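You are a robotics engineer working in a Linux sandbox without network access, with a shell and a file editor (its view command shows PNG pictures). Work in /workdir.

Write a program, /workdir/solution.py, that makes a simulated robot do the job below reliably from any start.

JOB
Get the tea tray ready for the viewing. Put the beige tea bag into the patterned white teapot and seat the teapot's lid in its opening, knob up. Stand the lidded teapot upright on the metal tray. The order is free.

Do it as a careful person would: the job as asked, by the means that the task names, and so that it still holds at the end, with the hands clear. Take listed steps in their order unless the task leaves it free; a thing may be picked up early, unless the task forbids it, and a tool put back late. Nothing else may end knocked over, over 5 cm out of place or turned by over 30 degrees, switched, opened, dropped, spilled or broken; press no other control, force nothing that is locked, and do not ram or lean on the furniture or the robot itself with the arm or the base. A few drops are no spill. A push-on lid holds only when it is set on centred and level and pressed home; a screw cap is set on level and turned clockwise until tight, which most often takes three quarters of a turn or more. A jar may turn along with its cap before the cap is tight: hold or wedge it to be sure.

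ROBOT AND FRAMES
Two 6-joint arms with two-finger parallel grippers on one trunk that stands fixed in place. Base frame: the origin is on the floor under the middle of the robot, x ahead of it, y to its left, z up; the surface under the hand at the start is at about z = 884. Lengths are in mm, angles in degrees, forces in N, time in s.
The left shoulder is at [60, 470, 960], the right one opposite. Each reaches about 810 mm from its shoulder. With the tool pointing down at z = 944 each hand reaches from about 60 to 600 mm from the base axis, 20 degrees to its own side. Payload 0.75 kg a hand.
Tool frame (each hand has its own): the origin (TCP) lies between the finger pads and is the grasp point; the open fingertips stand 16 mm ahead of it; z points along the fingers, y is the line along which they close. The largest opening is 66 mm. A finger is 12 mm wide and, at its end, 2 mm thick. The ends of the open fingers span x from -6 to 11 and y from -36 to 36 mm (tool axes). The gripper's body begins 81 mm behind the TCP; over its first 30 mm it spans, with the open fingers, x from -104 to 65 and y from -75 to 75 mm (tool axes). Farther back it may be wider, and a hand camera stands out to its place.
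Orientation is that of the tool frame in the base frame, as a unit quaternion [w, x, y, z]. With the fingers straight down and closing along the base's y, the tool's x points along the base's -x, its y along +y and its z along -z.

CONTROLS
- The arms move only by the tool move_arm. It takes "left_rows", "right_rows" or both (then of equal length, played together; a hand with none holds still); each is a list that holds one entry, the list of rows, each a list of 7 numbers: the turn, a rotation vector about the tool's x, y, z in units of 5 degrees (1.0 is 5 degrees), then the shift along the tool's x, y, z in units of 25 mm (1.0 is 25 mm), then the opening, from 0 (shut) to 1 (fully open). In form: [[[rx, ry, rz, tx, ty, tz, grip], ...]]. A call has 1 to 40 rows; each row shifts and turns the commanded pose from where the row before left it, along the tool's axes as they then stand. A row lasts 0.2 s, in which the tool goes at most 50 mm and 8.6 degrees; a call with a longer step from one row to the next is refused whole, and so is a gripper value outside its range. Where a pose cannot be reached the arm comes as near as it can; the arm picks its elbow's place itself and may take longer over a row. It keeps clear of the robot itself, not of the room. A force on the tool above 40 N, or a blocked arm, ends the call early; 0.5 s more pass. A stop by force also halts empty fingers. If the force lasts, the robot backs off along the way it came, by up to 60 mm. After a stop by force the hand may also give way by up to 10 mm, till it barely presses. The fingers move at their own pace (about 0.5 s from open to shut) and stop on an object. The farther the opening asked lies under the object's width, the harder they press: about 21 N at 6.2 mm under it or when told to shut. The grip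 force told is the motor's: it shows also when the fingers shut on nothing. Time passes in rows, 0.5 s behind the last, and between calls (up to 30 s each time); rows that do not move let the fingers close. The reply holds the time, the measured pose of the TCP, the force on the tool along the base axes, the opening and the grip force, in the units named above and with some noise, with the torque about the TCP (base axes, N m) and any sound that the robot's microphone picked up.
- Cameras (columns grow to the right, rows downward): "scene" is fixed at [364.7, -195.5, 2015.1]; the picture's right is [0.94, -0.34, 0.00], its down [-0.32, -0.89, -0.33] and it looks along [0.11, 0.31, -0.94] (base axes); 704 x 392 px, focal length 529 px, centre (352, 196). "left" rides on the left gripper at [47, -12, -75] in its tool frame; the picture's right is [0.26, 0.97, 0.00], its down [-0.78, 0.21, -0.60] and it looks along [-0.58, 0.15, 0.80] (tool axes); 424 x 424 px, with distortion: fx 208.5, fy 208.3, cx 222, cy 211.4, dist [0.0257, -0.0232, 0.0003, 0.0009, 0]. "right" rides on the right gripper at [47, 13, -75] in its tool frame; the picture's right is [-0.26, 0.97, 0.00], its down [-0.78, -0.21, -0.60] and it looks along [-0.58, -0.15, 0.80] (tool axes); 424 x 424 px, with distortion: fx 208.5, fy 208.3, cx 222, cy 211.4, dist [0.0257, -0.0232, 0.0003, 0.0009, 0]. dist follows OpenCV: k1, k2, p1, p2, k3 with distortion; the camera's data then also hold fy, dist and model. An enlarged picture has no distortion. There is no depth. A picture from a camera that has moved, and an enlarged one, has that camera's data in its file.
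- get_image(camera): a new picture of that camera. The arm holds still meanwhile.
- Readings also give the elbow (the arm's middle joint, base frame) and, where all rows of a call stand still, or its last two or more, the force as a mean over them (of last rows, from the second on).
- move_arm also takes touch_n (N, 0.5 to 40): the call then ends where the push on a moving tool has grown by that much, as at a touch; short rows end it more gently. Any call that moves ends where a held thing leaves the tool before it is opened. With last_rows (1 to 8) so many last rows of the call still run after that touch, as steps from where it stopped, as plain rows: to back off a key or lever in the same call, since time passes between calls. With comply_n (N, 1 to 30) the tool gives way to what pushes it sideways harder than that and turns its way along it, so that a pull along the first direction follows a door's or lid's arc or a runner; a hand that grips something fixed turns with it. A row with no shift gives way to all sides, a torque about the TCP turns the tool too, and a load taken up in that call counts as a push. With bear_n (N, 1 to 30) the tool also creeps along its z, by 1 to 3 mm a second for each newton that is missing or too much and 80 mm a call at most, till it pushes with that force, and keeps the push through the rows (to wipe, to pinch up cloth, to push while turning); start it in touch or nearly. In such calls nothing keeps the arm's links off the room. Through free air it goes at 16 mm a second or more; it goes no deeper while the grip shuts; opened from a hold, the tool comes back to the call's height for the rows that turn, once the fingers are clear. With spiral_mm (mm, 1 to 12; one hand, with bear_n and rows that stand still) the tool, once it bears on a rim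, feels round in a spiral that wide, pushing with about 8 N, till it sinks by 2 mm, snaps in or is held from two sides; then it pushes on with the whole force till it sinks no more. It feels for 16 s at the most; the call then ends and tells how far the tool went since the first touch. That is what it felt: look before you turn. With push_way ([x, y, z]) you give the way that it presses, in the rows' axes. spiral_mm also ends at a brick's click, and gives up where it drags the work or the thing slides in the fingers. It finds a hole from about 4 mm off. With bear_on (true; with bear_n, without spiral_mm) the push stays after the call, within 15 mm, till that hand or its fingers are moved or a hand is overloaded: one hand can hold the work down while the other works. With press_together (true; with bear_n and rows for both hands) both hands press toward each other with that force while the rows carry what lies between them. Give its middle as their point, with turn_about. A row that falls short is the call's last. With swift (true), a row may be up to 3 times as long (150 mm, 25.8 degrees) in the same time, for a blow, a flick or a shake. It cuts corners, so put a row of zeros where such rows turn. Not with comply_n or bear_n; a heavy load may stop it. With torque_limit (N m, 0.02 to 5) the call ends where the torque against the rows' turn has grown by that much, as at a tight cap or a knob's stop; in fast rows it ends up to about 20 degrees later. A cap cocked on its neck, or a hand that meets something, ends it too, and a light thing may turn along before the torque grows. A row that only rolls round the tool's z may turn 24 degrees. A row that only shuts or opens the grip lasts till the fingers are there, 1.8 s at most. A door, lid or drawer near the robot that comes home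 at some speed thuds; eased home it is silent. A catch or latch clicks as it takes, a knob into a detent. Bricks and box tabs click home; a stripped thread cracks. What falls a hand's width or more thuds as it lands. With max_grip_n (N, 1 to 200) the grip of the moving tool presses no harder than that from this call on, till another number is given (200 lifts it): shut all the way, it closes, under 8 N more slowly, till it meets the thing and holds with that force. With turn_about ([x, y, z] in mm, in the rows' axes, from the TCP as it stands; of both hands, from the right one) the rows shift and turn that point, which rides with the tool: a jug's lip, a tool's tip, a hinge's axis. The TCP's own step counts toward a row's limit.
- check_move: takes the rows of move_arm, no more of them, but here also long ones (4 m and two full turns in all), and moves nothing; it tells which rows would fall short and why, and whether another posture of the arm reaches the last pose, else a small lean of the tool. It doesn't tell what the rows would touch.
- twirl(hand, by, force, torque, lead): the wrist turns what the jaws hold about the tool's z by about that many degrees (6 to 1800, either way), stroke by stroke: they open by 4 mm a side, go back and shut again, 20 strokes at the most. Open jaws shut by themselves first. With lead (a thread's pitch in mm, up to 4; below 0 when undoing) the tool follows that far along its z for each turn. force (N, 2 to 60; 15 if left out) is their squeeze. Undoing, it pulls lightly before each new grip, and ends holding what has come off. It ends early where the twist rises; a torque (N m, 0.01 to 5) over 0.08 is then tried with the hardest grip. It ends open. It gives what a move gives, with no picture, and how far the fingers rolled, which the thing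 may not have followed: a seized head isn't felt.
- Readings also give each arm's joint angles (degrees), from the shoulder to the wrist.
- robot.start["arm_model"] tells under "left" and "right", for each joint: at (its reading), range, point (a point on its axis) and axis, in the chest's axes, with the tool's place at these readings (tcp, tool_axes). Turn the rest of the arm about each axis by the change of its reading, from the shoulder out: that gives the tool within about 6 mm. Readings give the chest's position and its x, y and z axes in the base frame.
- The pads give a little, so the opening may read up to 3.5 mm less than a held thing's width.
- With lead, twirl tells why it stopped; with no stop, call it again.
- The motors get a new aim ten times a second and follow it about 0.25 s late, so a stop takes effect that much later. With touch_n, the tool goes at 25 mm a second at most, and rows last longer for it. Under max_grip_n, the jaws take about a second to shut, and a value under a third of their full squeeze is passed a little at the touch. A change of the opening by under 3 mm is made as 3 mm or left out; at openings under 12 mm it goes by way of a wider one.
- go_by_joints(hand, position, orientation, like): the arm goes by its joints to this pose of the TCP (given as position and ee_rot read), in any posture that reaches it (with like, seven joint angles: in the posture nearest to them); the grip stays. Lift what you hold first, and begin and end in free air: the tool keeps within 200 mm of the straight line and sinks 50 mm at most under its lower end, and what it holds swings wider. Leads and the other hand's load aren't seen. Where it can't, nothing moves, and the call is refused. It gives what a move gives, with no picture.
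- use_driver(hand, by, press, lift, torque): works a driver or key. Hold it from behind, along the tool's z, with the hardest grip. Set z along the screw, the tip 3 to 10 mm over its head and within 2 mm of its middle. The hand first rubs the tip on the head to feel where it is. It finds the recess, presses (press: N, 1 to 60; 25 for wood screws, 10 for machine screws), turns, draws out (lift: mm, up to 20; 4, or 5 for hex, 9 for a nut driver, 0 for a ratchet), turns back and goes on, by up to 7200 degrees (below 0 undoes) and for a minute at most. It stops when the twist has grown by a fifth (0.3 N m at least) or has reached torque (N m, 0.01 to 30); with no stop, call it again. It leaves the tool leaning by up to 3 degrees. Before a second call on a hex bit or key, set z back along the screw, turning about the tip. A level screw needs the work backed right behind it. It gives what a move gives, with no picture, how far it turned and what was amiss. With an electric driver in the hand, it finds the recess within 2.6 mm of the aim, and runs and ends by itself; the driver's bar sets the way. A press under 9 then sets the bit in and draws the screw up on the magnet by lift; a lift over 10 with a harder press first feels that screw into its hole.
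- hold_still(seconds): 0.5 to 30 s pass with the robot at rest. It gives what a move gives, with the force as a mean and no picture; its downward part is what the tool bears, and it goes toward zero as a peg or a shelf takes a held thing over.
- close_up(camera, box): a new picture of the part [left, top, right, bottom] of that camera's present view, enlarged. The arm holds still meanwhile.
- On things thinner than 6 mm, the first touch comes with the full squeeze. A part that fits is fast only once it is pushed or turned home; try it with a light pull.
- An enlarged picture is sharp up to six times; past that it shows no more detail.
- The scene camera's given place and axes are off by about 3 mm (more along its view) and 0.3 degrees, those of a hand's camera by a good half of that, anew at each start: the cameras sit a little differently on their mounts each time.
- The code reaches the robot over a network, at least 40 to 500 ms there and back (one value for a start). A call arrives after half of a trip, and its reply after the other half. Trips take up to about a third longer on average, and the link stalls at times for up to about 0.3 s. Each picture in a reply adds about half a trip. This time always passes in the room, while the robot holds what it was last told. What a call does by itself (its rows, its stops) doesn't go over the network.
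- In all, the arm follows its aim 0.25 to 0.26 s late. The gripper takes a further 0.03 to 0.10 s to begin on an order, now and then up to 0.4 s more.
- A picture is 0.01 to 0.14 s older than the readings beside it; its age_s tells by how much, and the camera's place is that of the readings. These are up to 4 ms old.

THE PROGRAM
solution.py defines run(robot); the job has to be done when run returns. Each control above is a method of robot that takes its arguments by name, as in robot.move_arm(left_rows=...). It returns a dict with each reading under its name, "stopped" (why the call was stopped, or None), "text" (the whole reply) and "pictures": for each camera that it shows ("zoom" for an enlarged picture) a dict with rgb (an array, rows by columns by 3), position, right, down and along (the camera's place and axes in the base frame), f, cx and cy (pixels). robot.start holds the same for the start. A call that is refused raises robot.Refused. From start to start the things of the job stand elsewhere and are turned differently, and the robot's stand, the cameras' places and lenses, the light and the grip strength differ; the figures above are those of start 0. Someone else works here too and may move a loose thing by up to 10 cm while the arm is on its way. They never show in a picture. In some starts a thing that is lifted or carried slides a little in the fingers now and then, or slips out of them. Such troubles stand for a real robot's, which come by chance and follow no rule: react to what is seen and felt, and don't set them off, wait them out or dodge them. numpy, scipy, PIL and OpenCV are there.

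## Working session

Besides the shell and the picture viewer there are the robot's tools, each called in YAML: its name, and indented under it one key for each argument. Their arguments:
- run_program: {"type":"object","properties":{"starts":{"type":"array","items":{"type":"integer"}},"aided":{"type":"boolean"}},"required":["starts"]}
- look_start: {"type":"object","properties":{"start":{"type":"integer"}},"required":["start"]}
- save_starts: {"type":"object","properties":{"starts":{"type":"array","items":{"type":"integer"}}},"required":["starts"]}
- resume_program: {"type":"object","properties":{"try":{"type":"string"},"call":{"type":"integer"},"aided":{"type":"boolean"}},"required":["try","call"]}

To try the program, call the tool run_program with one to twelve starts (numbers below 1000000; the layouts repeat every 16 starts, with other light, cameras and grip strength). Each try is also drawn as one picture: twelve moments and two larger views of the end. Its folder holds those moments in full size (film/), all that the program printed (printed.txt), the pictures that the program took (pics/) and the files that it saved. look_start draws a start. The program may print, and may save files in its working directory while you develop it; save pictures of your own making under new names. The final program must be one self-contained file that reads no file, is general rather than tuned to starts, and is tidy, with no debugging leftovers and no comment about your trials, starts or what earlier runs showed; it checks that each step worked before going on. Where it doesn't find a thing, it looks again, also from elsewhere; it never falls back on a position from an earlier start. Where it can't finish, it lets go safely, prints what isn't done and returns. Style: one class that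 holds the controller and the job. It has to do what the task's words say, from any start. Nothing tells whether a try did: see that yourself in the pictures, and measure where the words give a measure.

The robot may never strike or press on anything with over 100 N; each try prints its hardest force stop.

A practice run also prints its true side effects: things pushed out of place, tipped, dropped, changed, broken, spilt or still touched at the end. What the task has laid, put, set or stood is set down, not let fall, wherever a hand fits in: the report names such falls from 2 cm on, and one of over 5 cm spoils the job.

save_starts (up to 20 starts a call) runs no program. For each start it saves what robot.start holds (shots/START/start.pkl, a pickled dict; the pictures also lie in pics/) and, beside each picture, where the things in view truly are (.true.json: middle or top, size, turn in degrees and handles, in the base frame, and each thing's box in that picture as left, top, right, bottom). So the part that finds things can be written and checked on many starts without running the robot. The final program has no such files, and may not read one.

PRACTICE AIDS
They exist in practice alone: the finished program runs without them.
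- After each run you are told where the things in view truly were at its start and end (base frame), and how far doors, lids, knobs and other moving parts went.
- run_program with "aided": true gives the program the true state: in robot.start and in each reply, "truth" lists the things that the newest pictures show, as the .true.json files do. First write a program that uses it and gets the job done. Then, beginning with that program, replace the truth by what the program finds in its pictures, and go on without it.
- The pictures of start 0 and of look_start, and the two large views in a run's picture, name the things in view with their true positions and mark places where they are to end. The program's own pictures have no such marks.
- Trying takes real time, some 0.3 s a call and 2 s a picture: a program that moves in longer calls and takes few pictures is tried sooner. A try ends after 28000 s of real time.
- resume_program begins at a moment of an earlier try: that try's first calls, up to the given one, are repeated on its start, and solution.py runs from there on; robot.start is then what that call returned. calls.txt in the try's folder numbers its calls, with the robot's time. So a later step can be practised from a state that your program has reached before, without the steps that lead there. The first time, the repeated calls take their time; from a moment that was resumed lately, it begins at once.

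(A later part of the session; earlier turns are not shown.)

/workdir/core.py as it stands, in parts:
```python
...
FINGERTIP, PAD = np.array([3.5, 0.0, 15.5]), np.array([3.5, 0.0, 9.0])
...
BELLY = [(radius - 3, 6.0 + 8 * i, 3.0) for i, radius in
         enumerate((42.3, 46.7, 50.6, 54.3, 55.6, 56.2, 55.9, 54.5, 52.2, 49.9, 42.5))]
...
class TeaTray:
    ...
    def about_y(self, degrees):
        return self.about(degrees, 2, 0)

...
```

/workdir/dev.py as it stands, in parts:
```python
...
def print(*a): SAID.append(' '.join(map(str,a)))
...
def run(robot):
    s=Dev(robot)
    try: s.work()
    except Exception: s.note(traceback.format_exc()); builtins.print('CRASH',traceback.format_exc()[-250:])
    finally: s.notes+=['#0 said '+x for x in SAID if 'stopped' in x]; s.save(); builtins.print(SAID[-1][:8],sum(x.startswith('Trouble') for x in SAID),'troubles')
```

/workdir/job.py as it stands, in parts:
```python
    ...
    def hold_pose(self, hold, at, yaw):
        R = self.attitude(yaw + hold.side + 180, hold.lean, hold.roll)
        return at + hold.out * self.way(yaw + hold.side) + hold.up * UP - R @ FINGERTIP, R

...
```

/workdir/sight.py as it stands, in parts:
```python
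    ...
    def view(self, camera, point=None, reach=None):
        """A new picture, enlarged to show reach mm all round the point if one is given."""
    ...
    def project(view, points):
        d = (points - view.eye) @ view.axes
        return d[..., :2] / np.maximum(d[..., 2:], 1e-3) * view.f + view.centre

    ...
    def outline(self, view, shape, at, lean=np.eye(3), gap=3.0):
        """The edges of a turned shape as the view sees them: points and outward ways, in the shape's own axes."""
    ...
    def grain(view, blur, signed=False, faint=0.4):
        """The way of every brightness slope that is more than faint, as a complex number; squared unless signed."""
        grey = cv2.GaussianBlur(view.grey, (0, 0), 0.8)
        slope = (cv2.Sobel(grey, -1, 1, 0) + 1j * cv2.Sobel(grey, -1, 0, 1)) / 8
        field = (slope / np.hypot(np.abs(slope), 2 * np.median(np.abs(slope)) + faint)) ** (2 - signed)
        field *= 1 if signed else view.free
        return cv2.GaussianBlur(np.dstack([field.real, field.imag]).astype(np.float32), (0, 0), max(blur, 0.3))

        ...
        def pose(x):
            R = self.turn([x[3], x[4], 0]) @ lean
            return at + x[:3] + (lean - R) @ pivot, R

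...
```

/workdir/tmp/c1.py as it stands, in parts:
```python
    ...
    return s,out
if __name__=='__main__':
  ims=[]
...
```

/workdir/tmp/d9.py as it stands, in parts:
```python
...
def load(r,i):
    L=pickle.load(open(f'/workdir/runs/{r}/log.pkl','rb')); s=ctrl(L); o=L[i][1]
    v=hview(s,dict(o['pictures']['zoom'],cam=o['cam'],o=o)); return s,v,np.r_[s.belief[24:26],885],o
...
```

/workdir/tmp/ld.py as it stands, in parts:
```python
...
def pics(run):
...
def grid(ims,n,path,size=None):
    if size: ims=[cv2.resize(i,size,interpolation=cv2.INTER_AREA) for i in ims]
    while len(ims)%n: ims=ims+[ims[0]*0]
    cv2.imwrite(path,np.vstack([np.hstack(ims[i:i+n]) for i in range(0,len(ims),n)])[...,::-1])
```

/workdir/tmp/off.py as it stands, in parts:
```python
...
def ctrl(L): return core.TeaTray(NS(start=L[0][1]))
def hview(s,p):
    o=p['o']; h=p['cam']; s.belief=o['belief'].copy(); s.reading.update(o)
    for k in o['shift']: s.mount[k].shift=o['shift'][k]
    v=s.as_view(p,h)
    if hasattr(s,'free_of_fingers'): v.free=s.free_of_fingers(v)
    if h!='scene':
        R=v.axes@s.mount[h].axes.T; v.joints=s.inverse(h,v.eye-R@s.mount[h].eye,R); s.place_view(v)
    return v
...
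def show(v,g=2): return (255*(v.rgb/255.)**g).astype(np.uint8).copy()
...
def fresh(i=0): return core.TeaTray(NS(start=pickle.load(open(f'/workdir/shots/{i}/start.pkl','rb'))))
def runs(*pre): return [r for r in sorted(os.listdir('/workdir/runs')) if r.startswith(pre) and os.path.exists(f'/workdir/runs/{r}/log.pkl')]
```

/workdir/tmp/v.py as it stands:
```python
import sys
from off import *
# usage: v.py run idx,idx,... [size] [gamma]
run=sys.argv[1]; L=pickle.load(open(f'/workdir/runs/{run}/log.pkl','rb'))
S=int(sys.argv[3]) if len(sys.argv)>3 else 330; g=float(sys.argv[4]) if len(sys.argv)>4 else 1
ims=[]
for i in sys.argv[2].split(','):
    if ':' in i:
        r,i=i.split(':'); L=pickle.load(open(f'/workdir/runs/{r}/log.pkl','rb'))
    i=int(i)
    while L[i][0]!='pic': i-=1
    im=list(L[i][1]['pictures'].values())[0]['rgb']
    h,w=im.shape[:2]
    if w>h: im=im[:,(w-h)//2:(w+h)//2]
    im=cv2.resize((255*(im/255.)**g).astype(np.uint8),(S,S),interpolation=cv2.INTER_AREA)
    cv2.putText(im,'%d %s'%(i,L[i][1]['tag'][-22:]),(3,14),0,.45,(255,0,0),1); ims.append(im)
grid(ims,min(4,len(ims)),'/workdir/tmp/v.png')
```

```bash
cd /workdir/tmp; python3 - <<'E'
import pickle
L=pickle.load(open('/workdir/runs/021_start12/log.pkl','rb'))
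for a,b in((254,266),(384,395)):
  for i in range(a,b):
    k,o=L[i]
    if k=='move': print(i,o['t'],len(o['args']['right_rows'][0]),o['right_position'],o['right_grip_width'],o['right_grip_force'],o['right_force'],o['stopped'],[l for l in o['text'].split('\n') if 'sound' in l or 'heard' in l])
    else: print(i,o['tag'],o['T']['teapot'])
print(L[262][1]['text'])
E
python3 v.py 021_start12 256,260,265,386,389,394,163,168 380
```

```text
254 357.6 1 [294.6, 103.2, 945.9] 43.5 0.2 [5.0, 21.0, -2.4] None []
255 359.1 4 [299.3, 108.3, 946.9] 43.5 0.4 [-5.4, -20.5, -0.5] None []
256 360.7 3 [300.1, 108.3, 946.6] 7.8 25.9 [-3.7, -16.1, 0.3] None []
257 shut {'name': 'teapot', 'centre': [358.0, 147.0, 933.0], 'size': [202.0, 112.0, 95.0], 'yaw': -147.0, 'tilt': 0, 'foot_top_z': [885.0, 980.0], 'handles': [[277.0, 94.0, 940.0]]}
258 363.3 8 [301.4, 108.0, 980.3] 7.8 25.5 [0.6, -0.3, -12.4] None []
259 364.4 2 [301.2, 108.0, 991.7] 7.8 25.4 [1.1, 9.7, -8.8] None []
260 up {'name': 'teapot', 'centre': [359.0, 147.0, 978.0], 'size': [202.0, 112.0, 95.0], 'yaw': -147.0, 'tilt': 1, 'foot_top_z': [928.0, 1027.0], 'handles': [[278.0, 95.0, 986.0]]}
261 366.2 4 [296.3, 53.5, 994.6] 10.4 0.3 [3.9, 18.2, -1.7] None []
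262 368.3 7 [248.8, 118.3, 1002.9] 9.9 26.0 [-0.2, -25.9, -2.9] None []
263 370.5 7 [286.6, 52.8, 993.7] 9.6 25.8 [1.6, 15.1, 2.1] None []
264 371.9 4 [296.1, 102.0, 1001.0] 9.3 25.7 [-4.6, -18.4, 4.3] None []
265  {'name': 'teapot', 'centre': [333.0, 136.0, 943.0], 'size': [202.0, 112.0, 95.0], 'yaw': -143.0, 'tilt': 35, 'foot_top_z': [842.0, 1043.0], 'handles': [[273.0, 90.0, 1003.0]]}
384 538.1 3 [306.8, 113.2, 931.5] 7.4 25.9 [-4.1, -15.3, 2.3] None []
385 shut {'name': 'teapot', 'centre': [364.0, 150.0, 933.0], 'size': [202.0, 112.0, 95.0], 'yaw': -148.0, 'tilt': 1, 'foot_top_z': [884.0, 982.0], 'handles': [[282.0, 99.0, 939.0]]}
386 541.0 8 [308.6, 110.9, 964.8] 7.2 26.7 [-0.5, -0.3, -12.6] None []
387 542.3 3 [308.6, 110.8, 973.7] 7.2 25.7 [5.8, 27.6, -3.5] None []
388 543.3 1 [306.7, 110.8, 976.2] 7.2 25.6 [3.4, 12.3, -9.5] None []
389 up {'name': 'teapot', 'centre': [364.0, 149.0, 972.0], 'size': [202.0, 112.0, 95.0], 'yaw': -148.0, 'tilt': 3, 'foot_top_z': [920.0, 1025.0], 'handles': [[282.0, 98.0, 984.0]]}
390 545.1 4 [293.1, 52.8, 977.2] 7.2 25.8 [3.9, 19.2, -6.5] None []
391 547.3 7 [246.2, 123.6, 986.2] 7.2 25.8 [-1.5, -28.0, -7.4] None []
392 549.4 7 [292.4, 53.7, 978.3] 7.7 26.1 [2.7, 18.0, -3.9] None []
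393 550.9 4 [295.5, 100.0, 981.4] 7.7 25.8 [-2.7, -20.0, -4.0] None []
394  {'name': 'teapot', 'centre': [348.0, 135.0, 942.0], 'size': [202.0, 112.0, 95.0], 'yaw': -148.0, 'tilt': 25, 'foot_top_z': [856.0, 1028.0], 'handles': [[276.0, 89.0, 989.0]]}
t: 368.3
left_position: [170.0, 681.2, 1165.8]
left_ee_rot: [-0.023, -0.489, 0.872, 0.026]
left_force: [-0.6, 0.5, 0.0]
left_ft_torque: [0.01, 0.01, 0.0]
left_grip_width: 65.9
left_grip_force: 0.1
left_joint angles: [-59.2, -19.1, 0.0, 89.2, -4.2, 110.6, -2.1]
left_elbow: [39.0, 433.9, 1263.1]
right_position: [248.8, 118.3, 1002.9]
right_ee_rot: [0.429, -0.129, 0.892, 0.058]
right_force: [-0.2, -25.9, -2.9]
right_ft_torque: [0.0, -0.16, 0.18]
right_grip_width: 9.9
right_grip_force: 26.0
right_joint angles: [85.9, 42.6, 0.0, 49.8, -50.0, 72.9, 78.5]
right_elbow: [77.8, -224.2, 1140.0]
right joints allow a turn about the tool's z of: [90.0, -250.0]
chest position: [-0.1, -0.0, 960.0]
chest axes: [[1.0, 0.0, 0.0], [0.0, 1.0, 0.0], [0.0, 0.0, 1.0]]
stops so far: 1, the hardest at 40 N
```

View /workdir/tmp/v.png

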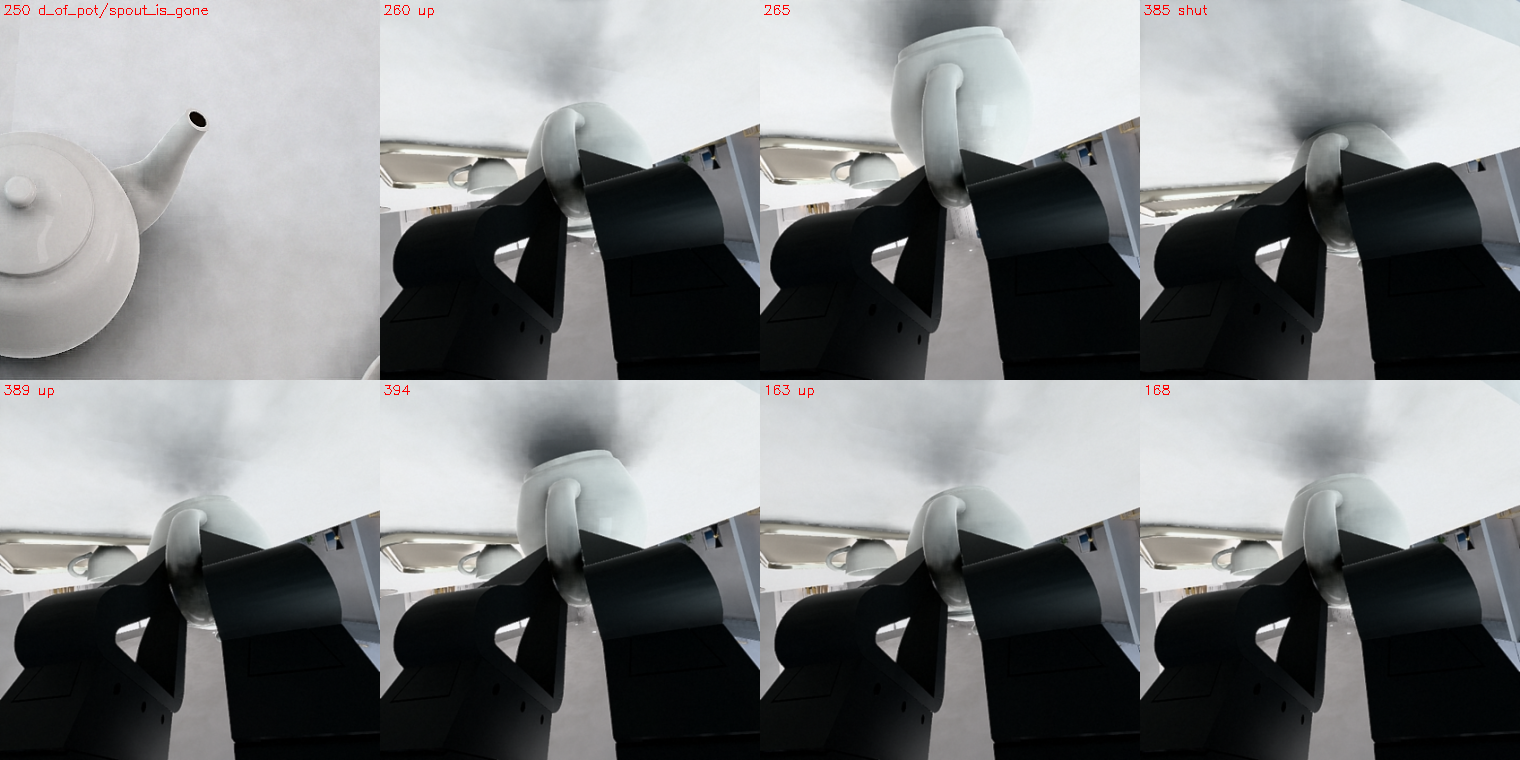

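```bash
cd /workdir/tmp; cat > h3.py <<'E'
from off import *
def data():
    out=[]
    for r in runs('015','016','018','019','020','021'):
        L,P=pics(r); s=ctrl(L)
        ex=[l.split() for l in open(f'/workdir/runs/{r}/notes.txt') if 'EXP' in l]; k=-1
        for p in P:
            if p['cam']=='scene' or p['o']['args']['box']!=[0,0,424,424] or len(p['o']['belief'])!=28: continue
            if p['tag'] not in('shut','up','','carry_pot') : continue
            w=p['o'][p['cam']+'_grip_width']
            if p['tag']=='shut': k+=1
            if r[:3]=='019': lean,o,u=40,*map(float,ex[k][2:4])
            elif r[:3]=='021': lean,o,u=map(float,ex[k][2:5])
            else:
                lean,o,u=(40,55,43) if r[:3]=='020' else (40,57,39)
                if w>12: continue
            v=hview(s,p); out.append(NS(run=r,tag=p['tag'],k=k,hold=NS(side=0,roll=0,lean=lean,out=o,up=u),v=v,w=w,tilt=p['o']['T']['teapot']['tilt']))
    return out
if __name__=='__main__':
    D=data(); pickle.dump(D,open('droop.pkl','wb')); print(len(D),sorted(d.tilt for d in D if d.tilt>4))
E
python3 h3.py; cat > h4.py <<'E'
from off import *
D=pickle.load(open('droop.pkl','rb')); s=fresh(0)
FOOTED=NS(smooth=BELLY,sharp=[(37,1,1)],signed=False)
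def hyp(view,hold,t):
    p,R=view.pose; hp,hR=s.hold_pose(hold,np.zeros(3),0.0); M=R@hR.T; foot=p-M@hp; pivot=np.array([82,0,52.])
    lean=M@s.about_y(-t); return foot+M@pivot-lean@pivot,lean,M
if __name__=='__main__':
  ims=[]
  for d in [d for d in D if d.tilt>9][::2][:6]+[d for d in D if d.tilt<3 and d.tag==''][::5][:6]:
    v=d.v; at,lean,M=hyp(v,d.hold,d.tilt); im=cv2.resize(show(v,1.5),None,fx=2,fy=2,interpolation=cv2.INTER_CUBIC)
    P,_=s.outline(v,FOOTED,at,lean,5); u=s.project(v,at+P@lean.T)*2+.5
    for a in u: cv2.circle(im,tuple(int(round(k)) for k in a),1,(255,0,0),-1)
    im=im[30:430,230:630].copy(); cv2.putText(im,'%s t%d %s'%(d.run,d.tilt,(d.hold.lean,d.hold.out,d.hold.up)),(3,390),0,.5,(255,0,0)); ims.append(im)
  grid(ims,4,'v.png')
E
python3 h4.py
```

```text
160 [6, 7, 7, 8, 8, 9, 10, 12, 13, 15, 23, 24, 25, 25, 26, 26, 32, 35, 38, 65]
```

View /workdir/tmp/v.png

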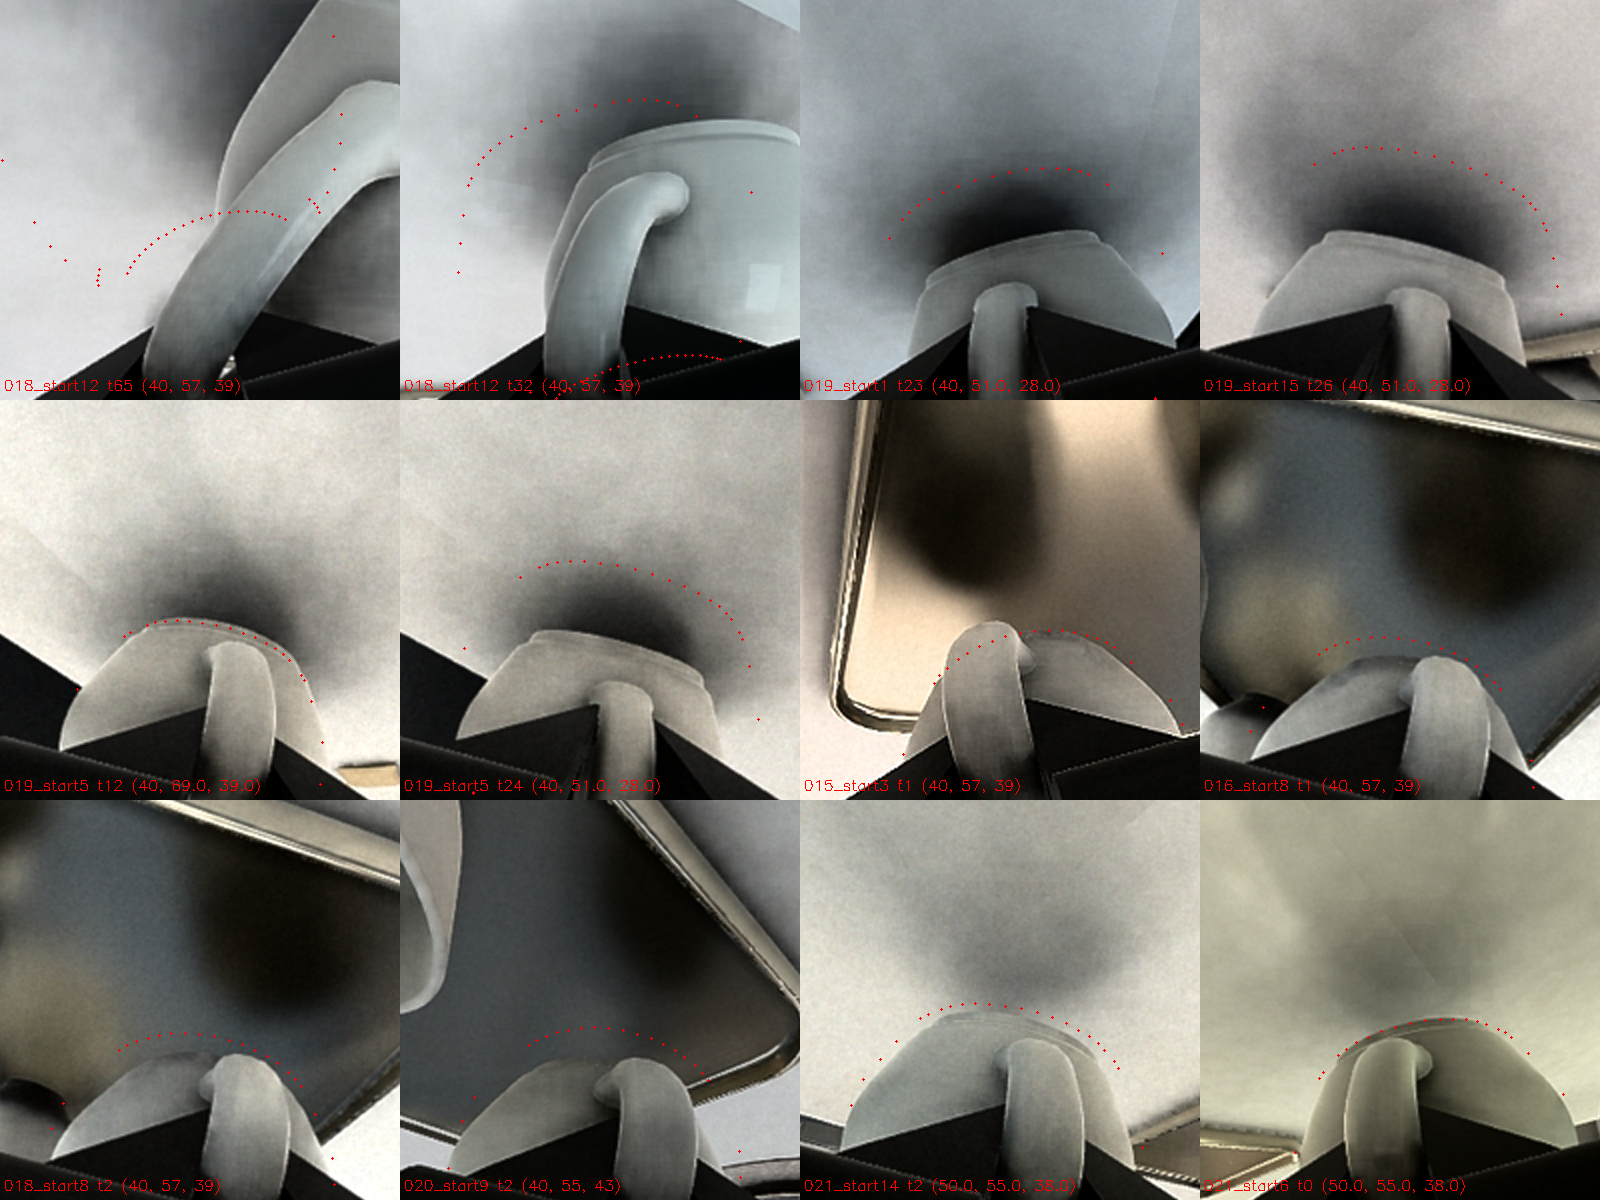

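```bash
cd /workdir/tmp; cat > h5.py <<'E'
from h4 import *
def crisp(v,blur=1.2):
    w=NS(**vars(v)); w.grey=v.grey-cv2.GaussianBlur(v.grey,(0,0),1.5)
    return s.grain(w,blur,faint=0.3)
def template(v,hold):
    at,lean,M=hyp(v,hold,0)
    P=np.array([[r*np.cos(a),r*np.sin(a),z] for r,z,b in BELLY for r in [r+b+2] for a in np.arange(0,6.3,.2)])
    m=np.zeros(v.grey.shape,np.uint8); cv2.fillConvexPoly(m,cv2.convexHull(s.project(v,at+P@lean.T).round().astype(np.int32)),1)
    tip=s.project(v,v.pose[0]+v.pose[1]@FINGERTIP); m[int(tip[1])+10:]=0
    return crisp(v)*m[...,None],m
def match(T,m,v,R=14):
    g=crisp(v); best=(-1,)
    w=np.linalg.norm(T,axis=2); 
    c=cv2.matchTemplate(g,T[R:-R,R:-R],cv2.TM_CCORR)/np.sum(T*T)
    k=np.unravel_index(c.argmax(),c.shape); return c.max(),np.array(k)-R
ref=None; rows=[]
for d in D:
    if d.run[:3] not in('019','021'): continue
    if d.tag=='shut': ref=template(d.v,d.hold); continue
    c,k=match(*ref,d.v); rows.append((d.tilt,c,k,d.run,d.tag,d.w))
rows.sort(key=lambda r:(min(r[0],3)>2,r[0] if r[0]>2 else 0,r[1]))
for r in [r for r in rows if r[0]<=2][:14]+[r for r in rows if r[0]>2]: print(r[0],'%.2f'%r[1],*r[2:])
print(np.percentile([r[1] for r in rows if r[0]<=2],[10,50,90]))
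ims=[]
for d in [d for d in D if d.tag=='shut'][::12][:4]:
    T,m=template(d.v,d.hold); ims.append(np.uint8(np.dstack([np.linalg.norm(T,axis=2)*255,d.v.grey*.5,m*60]))[80:260,100:330])
grid(ims,4,'v.png',(460,360))
E
python3 h5.py
```

```text
1 0.50 [-1  0] 021_start14 up 6.8
0 0.51 [0 0] 019_start5 up 9.2
0 0.52 [-2  1] 021_start14  6.8
1 0.57 [0 0] 019_start5 up 7.5
1 0.59 [0 0] 021_start14 up 7.2
0 0.59 [0 0] 021_start14  7.2
2 0.60 [-13  -2] 019_start12 up 6.7
0 0.61 [0 0] 019_start5 up 6.1
0 0.61 [0 0] 019_start5 up 6.1
1 0.62 [0 0] 019_start12 up 7.0
0 0.62 [0 0] 019_start15 up 6.4
2 0.64 [-4  1] 021_start14  6.8
2 0.64 [-1  1] 021_start14 up 6.5
1 0.64 [-1  0] 019_start1 up 6.5
3 0.59 [-6  1] 021_start14  7.6
3 0.61 [-2  1] 021_start14 up 7.9
3 0.68 [-5 -1] 021_start12 up 7.2
3 0.75 [-2 -1] 021_start12  6.7
4 0.66 [ 0 -1] 021_start12  6.9
4 0.67 [-6 -2] 019_start1 up 9.0
4 0.69 [-1  0] 019_start1 up 7.5
6 0.65 [-9 -1] 021_start12  7.4
7 0.56 [-11   0] 019_start12 up 7.4
9 0.55 [-14   0] 019_start12 up 10.6
10 0.50 [-11  -2] 021_start12  7.2
12 0.36 [-14   1] 019_start5 up 7.1
13 0.51 [-14  -2] 019_start1 up 7.5
15 0.39 [0 1] 019_start15 up 8.0
23 0.40 [-14 -14] 019_start1 up 14.0
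24 0.35 [-14  14] 019_start5 up 13.6
25 0.16 [-1 -2] 021_start12  7.7
25 0.32 [-14  -1] 019_start5 up 10.2
26 0.22 [-8 -8] 019_start5 up 13.6
26 0.36 [ 0 -3] 019_start15 up 15.0
35 0.35 [-1  2] 021_start12  9.3
[0.6   0.732 0.831]
```

```bash
cd /workdir/tmp; cat > h6.py <<'E'
from h4 import *
import itertools
def crisp(v,hp,blur,faint):
    w=NS(**vars(v)); w.grey=v.grey-cv2.GaussianBlur(v.grey,(0,0),hp)
    return s.grain(w,blur,faint=faint)
def mask(v,hold):
    at,lean,M=hyp(v,hold,0)
    P=np.array([[r*np.cos(a),r*np.sin(a),z] for r,z,b in BELLY for r in [r+b+2] for a in np.arange(0,6.3,.2)])
    m=np.zeros(v.grey.shape,np.uint8); cv2.fillConvexPoly(m,cv2.convexHull(s.project(v,at+P@lean.T).round().astype(np.int32)),1)
    tip=s.project(v,v.pose[0]+v.pose[1]@FINGERTIP); m[int(tip[1])+10:]=0
    return m
E=[d for d in D if d.run[:3] in('019','021')]
for d in E:
    if d.tag=='shut': d.m=mask(d.v,d.hold)
R=16
for hp,blur,faint,thr,hor in itertools.product((1.0,1.5),(0.8,1.3),(0.1,.4),(.35,.5),(0,1)):
    rows=[]
    for d in E:
        g=crisp(d.v,hp,blur,faint)
        if d.tag=='shut':
            n=np.linalg.norm(g,axis=2); T=g*(d.m*(n>thr)*((g[...,0]<0) if hor else 1))[...,None].astype(np.float32); T=np.ascontiguousarray(T[R:-R,R:-R],np.float32); continue
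        c=cv2.matchTemplate(np.ascontiguousarray(g,np.float32),T,cv2.TM_CCORR)/np.sum(T*T)
        rows.append((d.tilt,c.max()))
    a=np.array(rows); lv=np.sort(a[a[:,0]<=6,1]); bad=np.sort(a[a[:,0]>=20,1])[::-1]
    print(hp,blur,faint,thr,hor,'level',lv[:3].round(2),'%.2f'%np.median(lv),'bad',bad[:3].round(2),'ratio %.2f'%(lv[0]/bad[0]))
E
python3 h6.py
```

```text
1.0 0.8 0.1 0.35 0 level [0.49 0.5  0.5 ] 0.68 bad [0.44 0.35 0.33] ratio 1.11
1.0 0.8 0.1 0.35 1 level [0.36 0.37 0.41] 0.63 bad [0.45 0.45 0.4 ] ratio 0.79
1.0 0.8 0.1 0.5 0 level [0.49 0.5  0.5 ] 0.69 bad [0.45 0.36 0.34] ratio 1.10
1.0 0.8 0.1 0.5 1 level [0.35 0.37 0.38] 0.66 bad [0.46 0.44 0.41] ratio 0.77
1.0 0.8 0.4 0.35 0 level [0.48 0.48 0.49] 0.68 bad [0.44 0.37 0.33] ratio 1.09
1.0 0.8 0.4 0.35 1 level [0.34 0.36 0.39] 0.64 bad [0.45 0.43 0.41] ratio 0.75
1.0 0.8 0.4 0.5 0 level [0.47 0.48 0.49] 0.68 bad [0.43 0.38 0.33] ratio 1.09
1.0 0.8 0.4 0.5 1 level [0.33 0.35 0.37] 0.65 bad [0.44 0.44 0.41] ratio 0.74
1.0 1.3 0.1 0.35 0 level [0.51 0.51 0.54] 0.74 bad [0.51 0.42 0.38] ratio 1.00
1.0 1.3 0.1 0.35 1 level [0.37 0.37 0.4 ] 0.71 bad [0.52 0.52 0.4 ] ratio 0.71
1.0 1.3 0.1 0.5 0 level [0.49 0.51 0.52] 0.76 bad [0.52 0.44 0.42] ratio 0.94
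1.0 1.3 0.1 0.5 1 level [0.33 0.36 0.39] 0.71 bad [0.55 0.54 0.42] ratio 0.60
1.0 1.3 0.4 0.35 0 level [0.49 0.5  0.51] 0.73 bad [0.5  0.41 0.41] ratio 0.97
1.0 1.3 0.4 0.35 1 level [0.34 0.35 0.38] 0.68 bad [0.52 0.51 0.39] ratio 0.66
1.0 1.3 0.4 0.5 0 level [0.47 0.49 0.49] 0.73 bad [0.5  0.43 0.43] ratio 0.92
1.0 1.3 0.4 0.5 1 level [0.3  0.33 0.34] 0.68 bad [0.55 0.53 0.4 ] ratio 0.55
1.5 0.8 0.1 0.35 0 level [0.49 0.5  0.51] 0.68 bad [0.43 0.36 0.33] ratio 1.15
1.5 0.8 0.1 0.35 1 level [0.38 0.4  0.43] 0.63 bad [0.44 0.44 0.42] ratio 0.86
1.5 0.8 0.1 0.5 0 level [0.5  0.5  0.51] 0.69 bad [0.43 0.36 0.35] ratio 1.17
1.5 0.8 0.1 0.5 1 level [0.38 0.4  0.43] 0.66 bad [0.45 0.43 0.43] ratio 0.84
1.5 0.8 0.4 0.35 0 level [0.49 0.5  0.51] 0.68 bad [0.42 0.36 0.34] ratio 1.15
1.5 0.8 0.4 0.35 1 level [0.37 0.39 0.43] 0.65 bad [0.43 0.43 0.43] ratio 0.86
1.5 0.8 0.4 0.5 0 level [0.49 0.49 0.51] 0.69 bad [0.41 0.38 0.36] ratio 1.20
1.5 0.8 0.4 0.5 1 level [0.37 0.39 0.42] 0.67 bad [0.45 0.43 0.41] ratio 0.82
1.5 1.3 0.1 0.35 0 level [0.52 0.52 0.54] 0.75 bad [0.5  0.44 0.37] ratio 1.04
1.5 1.3 0.1 0.35 1 level [0.4  0.42 0.43] 0.71 bad [0.54 0.5  0.42] ratio 0.74
1.5 1.3 0.1 0.5 0 level [0.51 0.52 0.54] 0.74 bad [0.49 0.46 0.41] ratio 1.03
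1.5 1.3 0.1 0.5 1 level [0.38 0.39 0.43] 0.73 bad [0.57 0.5  0.41] ratio 0.66
1.5 1.3 0.4 0.35 0 level [0.51 0.51 0.53] 0.73 bad [0.49 0.43 0.4 ] ratio 1.03
1.5 1.3 0.4 0.35 1 level [0.39 0.41 0.42] 0.71 bad [0.53 0.49 0.42] ratio 0.73
1.5 1.3 0.4 0.5 0 level [0.49 0.51 0.52] 0.73 bad [0.5  0.46 0.41] ratio 0.99
1.5 1.3 0.4 0.5 1 level [0.37 0.37 0.42] 0.71 bad [0.57 0.51 0.41] ratio 0.64
```

```bash
cd /workdir/tmp; sed -n '8,32p' ../runs/021_start0/notes.txt | cut -c1-150; grep -A14 "#215 touch" ../runs/021_start14/notes.txt | cut -c1-200; python3 v.py 021_start0 56,58,60,66,021_start14:221,222,223,225 380
```

```text
#19 see_pot l False 0.86/0.90 t1 d[0 0 0]
#22 surprise pot 3287
#22 see_pot l False 0.98/1.00 t1 d[0 0 0]
#25 survey pot [496.3 179.9 885 ] 52 lidded 0 (0.94/1.00 t0) tray [706 118] 90 cols 4 inset -140 T bag [450 -20 890] pot [495 180 932] 53.0 t0 lid [46
#25 !! the teapot was moved
#27 see_pot l True 0.99/1.00 t3 d[-55.2 -33.9   0.4]
#30 see_pot l True 0.99/1.00 t1 d[ 1.5 -1.4 -0.2]
#34 see_pot l True 0.99/1.00 t1 d[ 0.6 -0.6 -0.1]
#38 survey pot [496.3 180  885 ] 53 lidded 0 (0.94/1.00 t0) tray [706 118] 90 cols 4 inset -140 T bag [450 -20 890] pot [495 180 932] 53.0 t0 lid [464
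#38 calibrate left [ 1.2  1  -0.7]
#40 measure_lid 0.68/0.85 t0
#40 find seek_lid [464.1 378.4 885 ] False
#54 pick_up_lid left w14.5 f21 q2 113 lean 18 0.55/0.66 t1 [429.6 344.4 883.8]
#57 see_pot l False 0.48/0.33 t8 d[0 0 0]
#59 see_pot l False 0.41/0.35 t3 d[0 0 0]
#61 see_pot l False 0.39/0.36 t5 d[0 0 0]
#63 see_pot l False 0.39/0.38 t2 d[0 0 0]
#65 see_pot l False 0.49/0.33 t8 d[0 0 0]
#67 see_pot l False 0.45/0.35 t8 d[0 0 0]
#67 !! the teapot is not where it was seen
#85 touch True sunk 20.0 n 15 over -1.0 fz 8 q2 110
#85 lay_down_load done
#92 survey pot [496.2 179.9 885 ] 53 lidded 0 (0.95/1.00 t0) tray [706 118] 90 cols 4 inset -140 T bag [450 -20 890] pot [495 180 932] 53.0 t0 lid [48
#93 measure_lid 0.06/0.16 t0
#95 measure_lid 0.71/0.87 t0
#215 touch True sunk 18.6 n 14 over -1.4 fz 3 q2 143
#225 measure_pot NONE 0.19/0.22 t0
#227 measure_pot NONE 0.19/0.22 t0
#228 measure_pot NONE 0.19/0.22 t0
#229 measure_pot NONE 0.19/0.22 t0
#230 measure_pot NONE 0.19/0.22 t0
#232 measure_pot NONE 0.19/0.22 t0
#233 measure_pot NONE 0.21/0.22 t0
#234 measure_pot NONE 0.21/0.22 t0
#235 measure_pot NONE 0.21/0.22 t0
#237 measure_pot NONE 0.20/0.24 t0
#238 measure_pot NONE 0.20/0.24 t0
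#239 measure_pot NONE 0.18/0.23 t0
#240 measure_pot NONE 0.20/0.25 t0
#242 measure_pot NONE 0.20/0.23 t0
```

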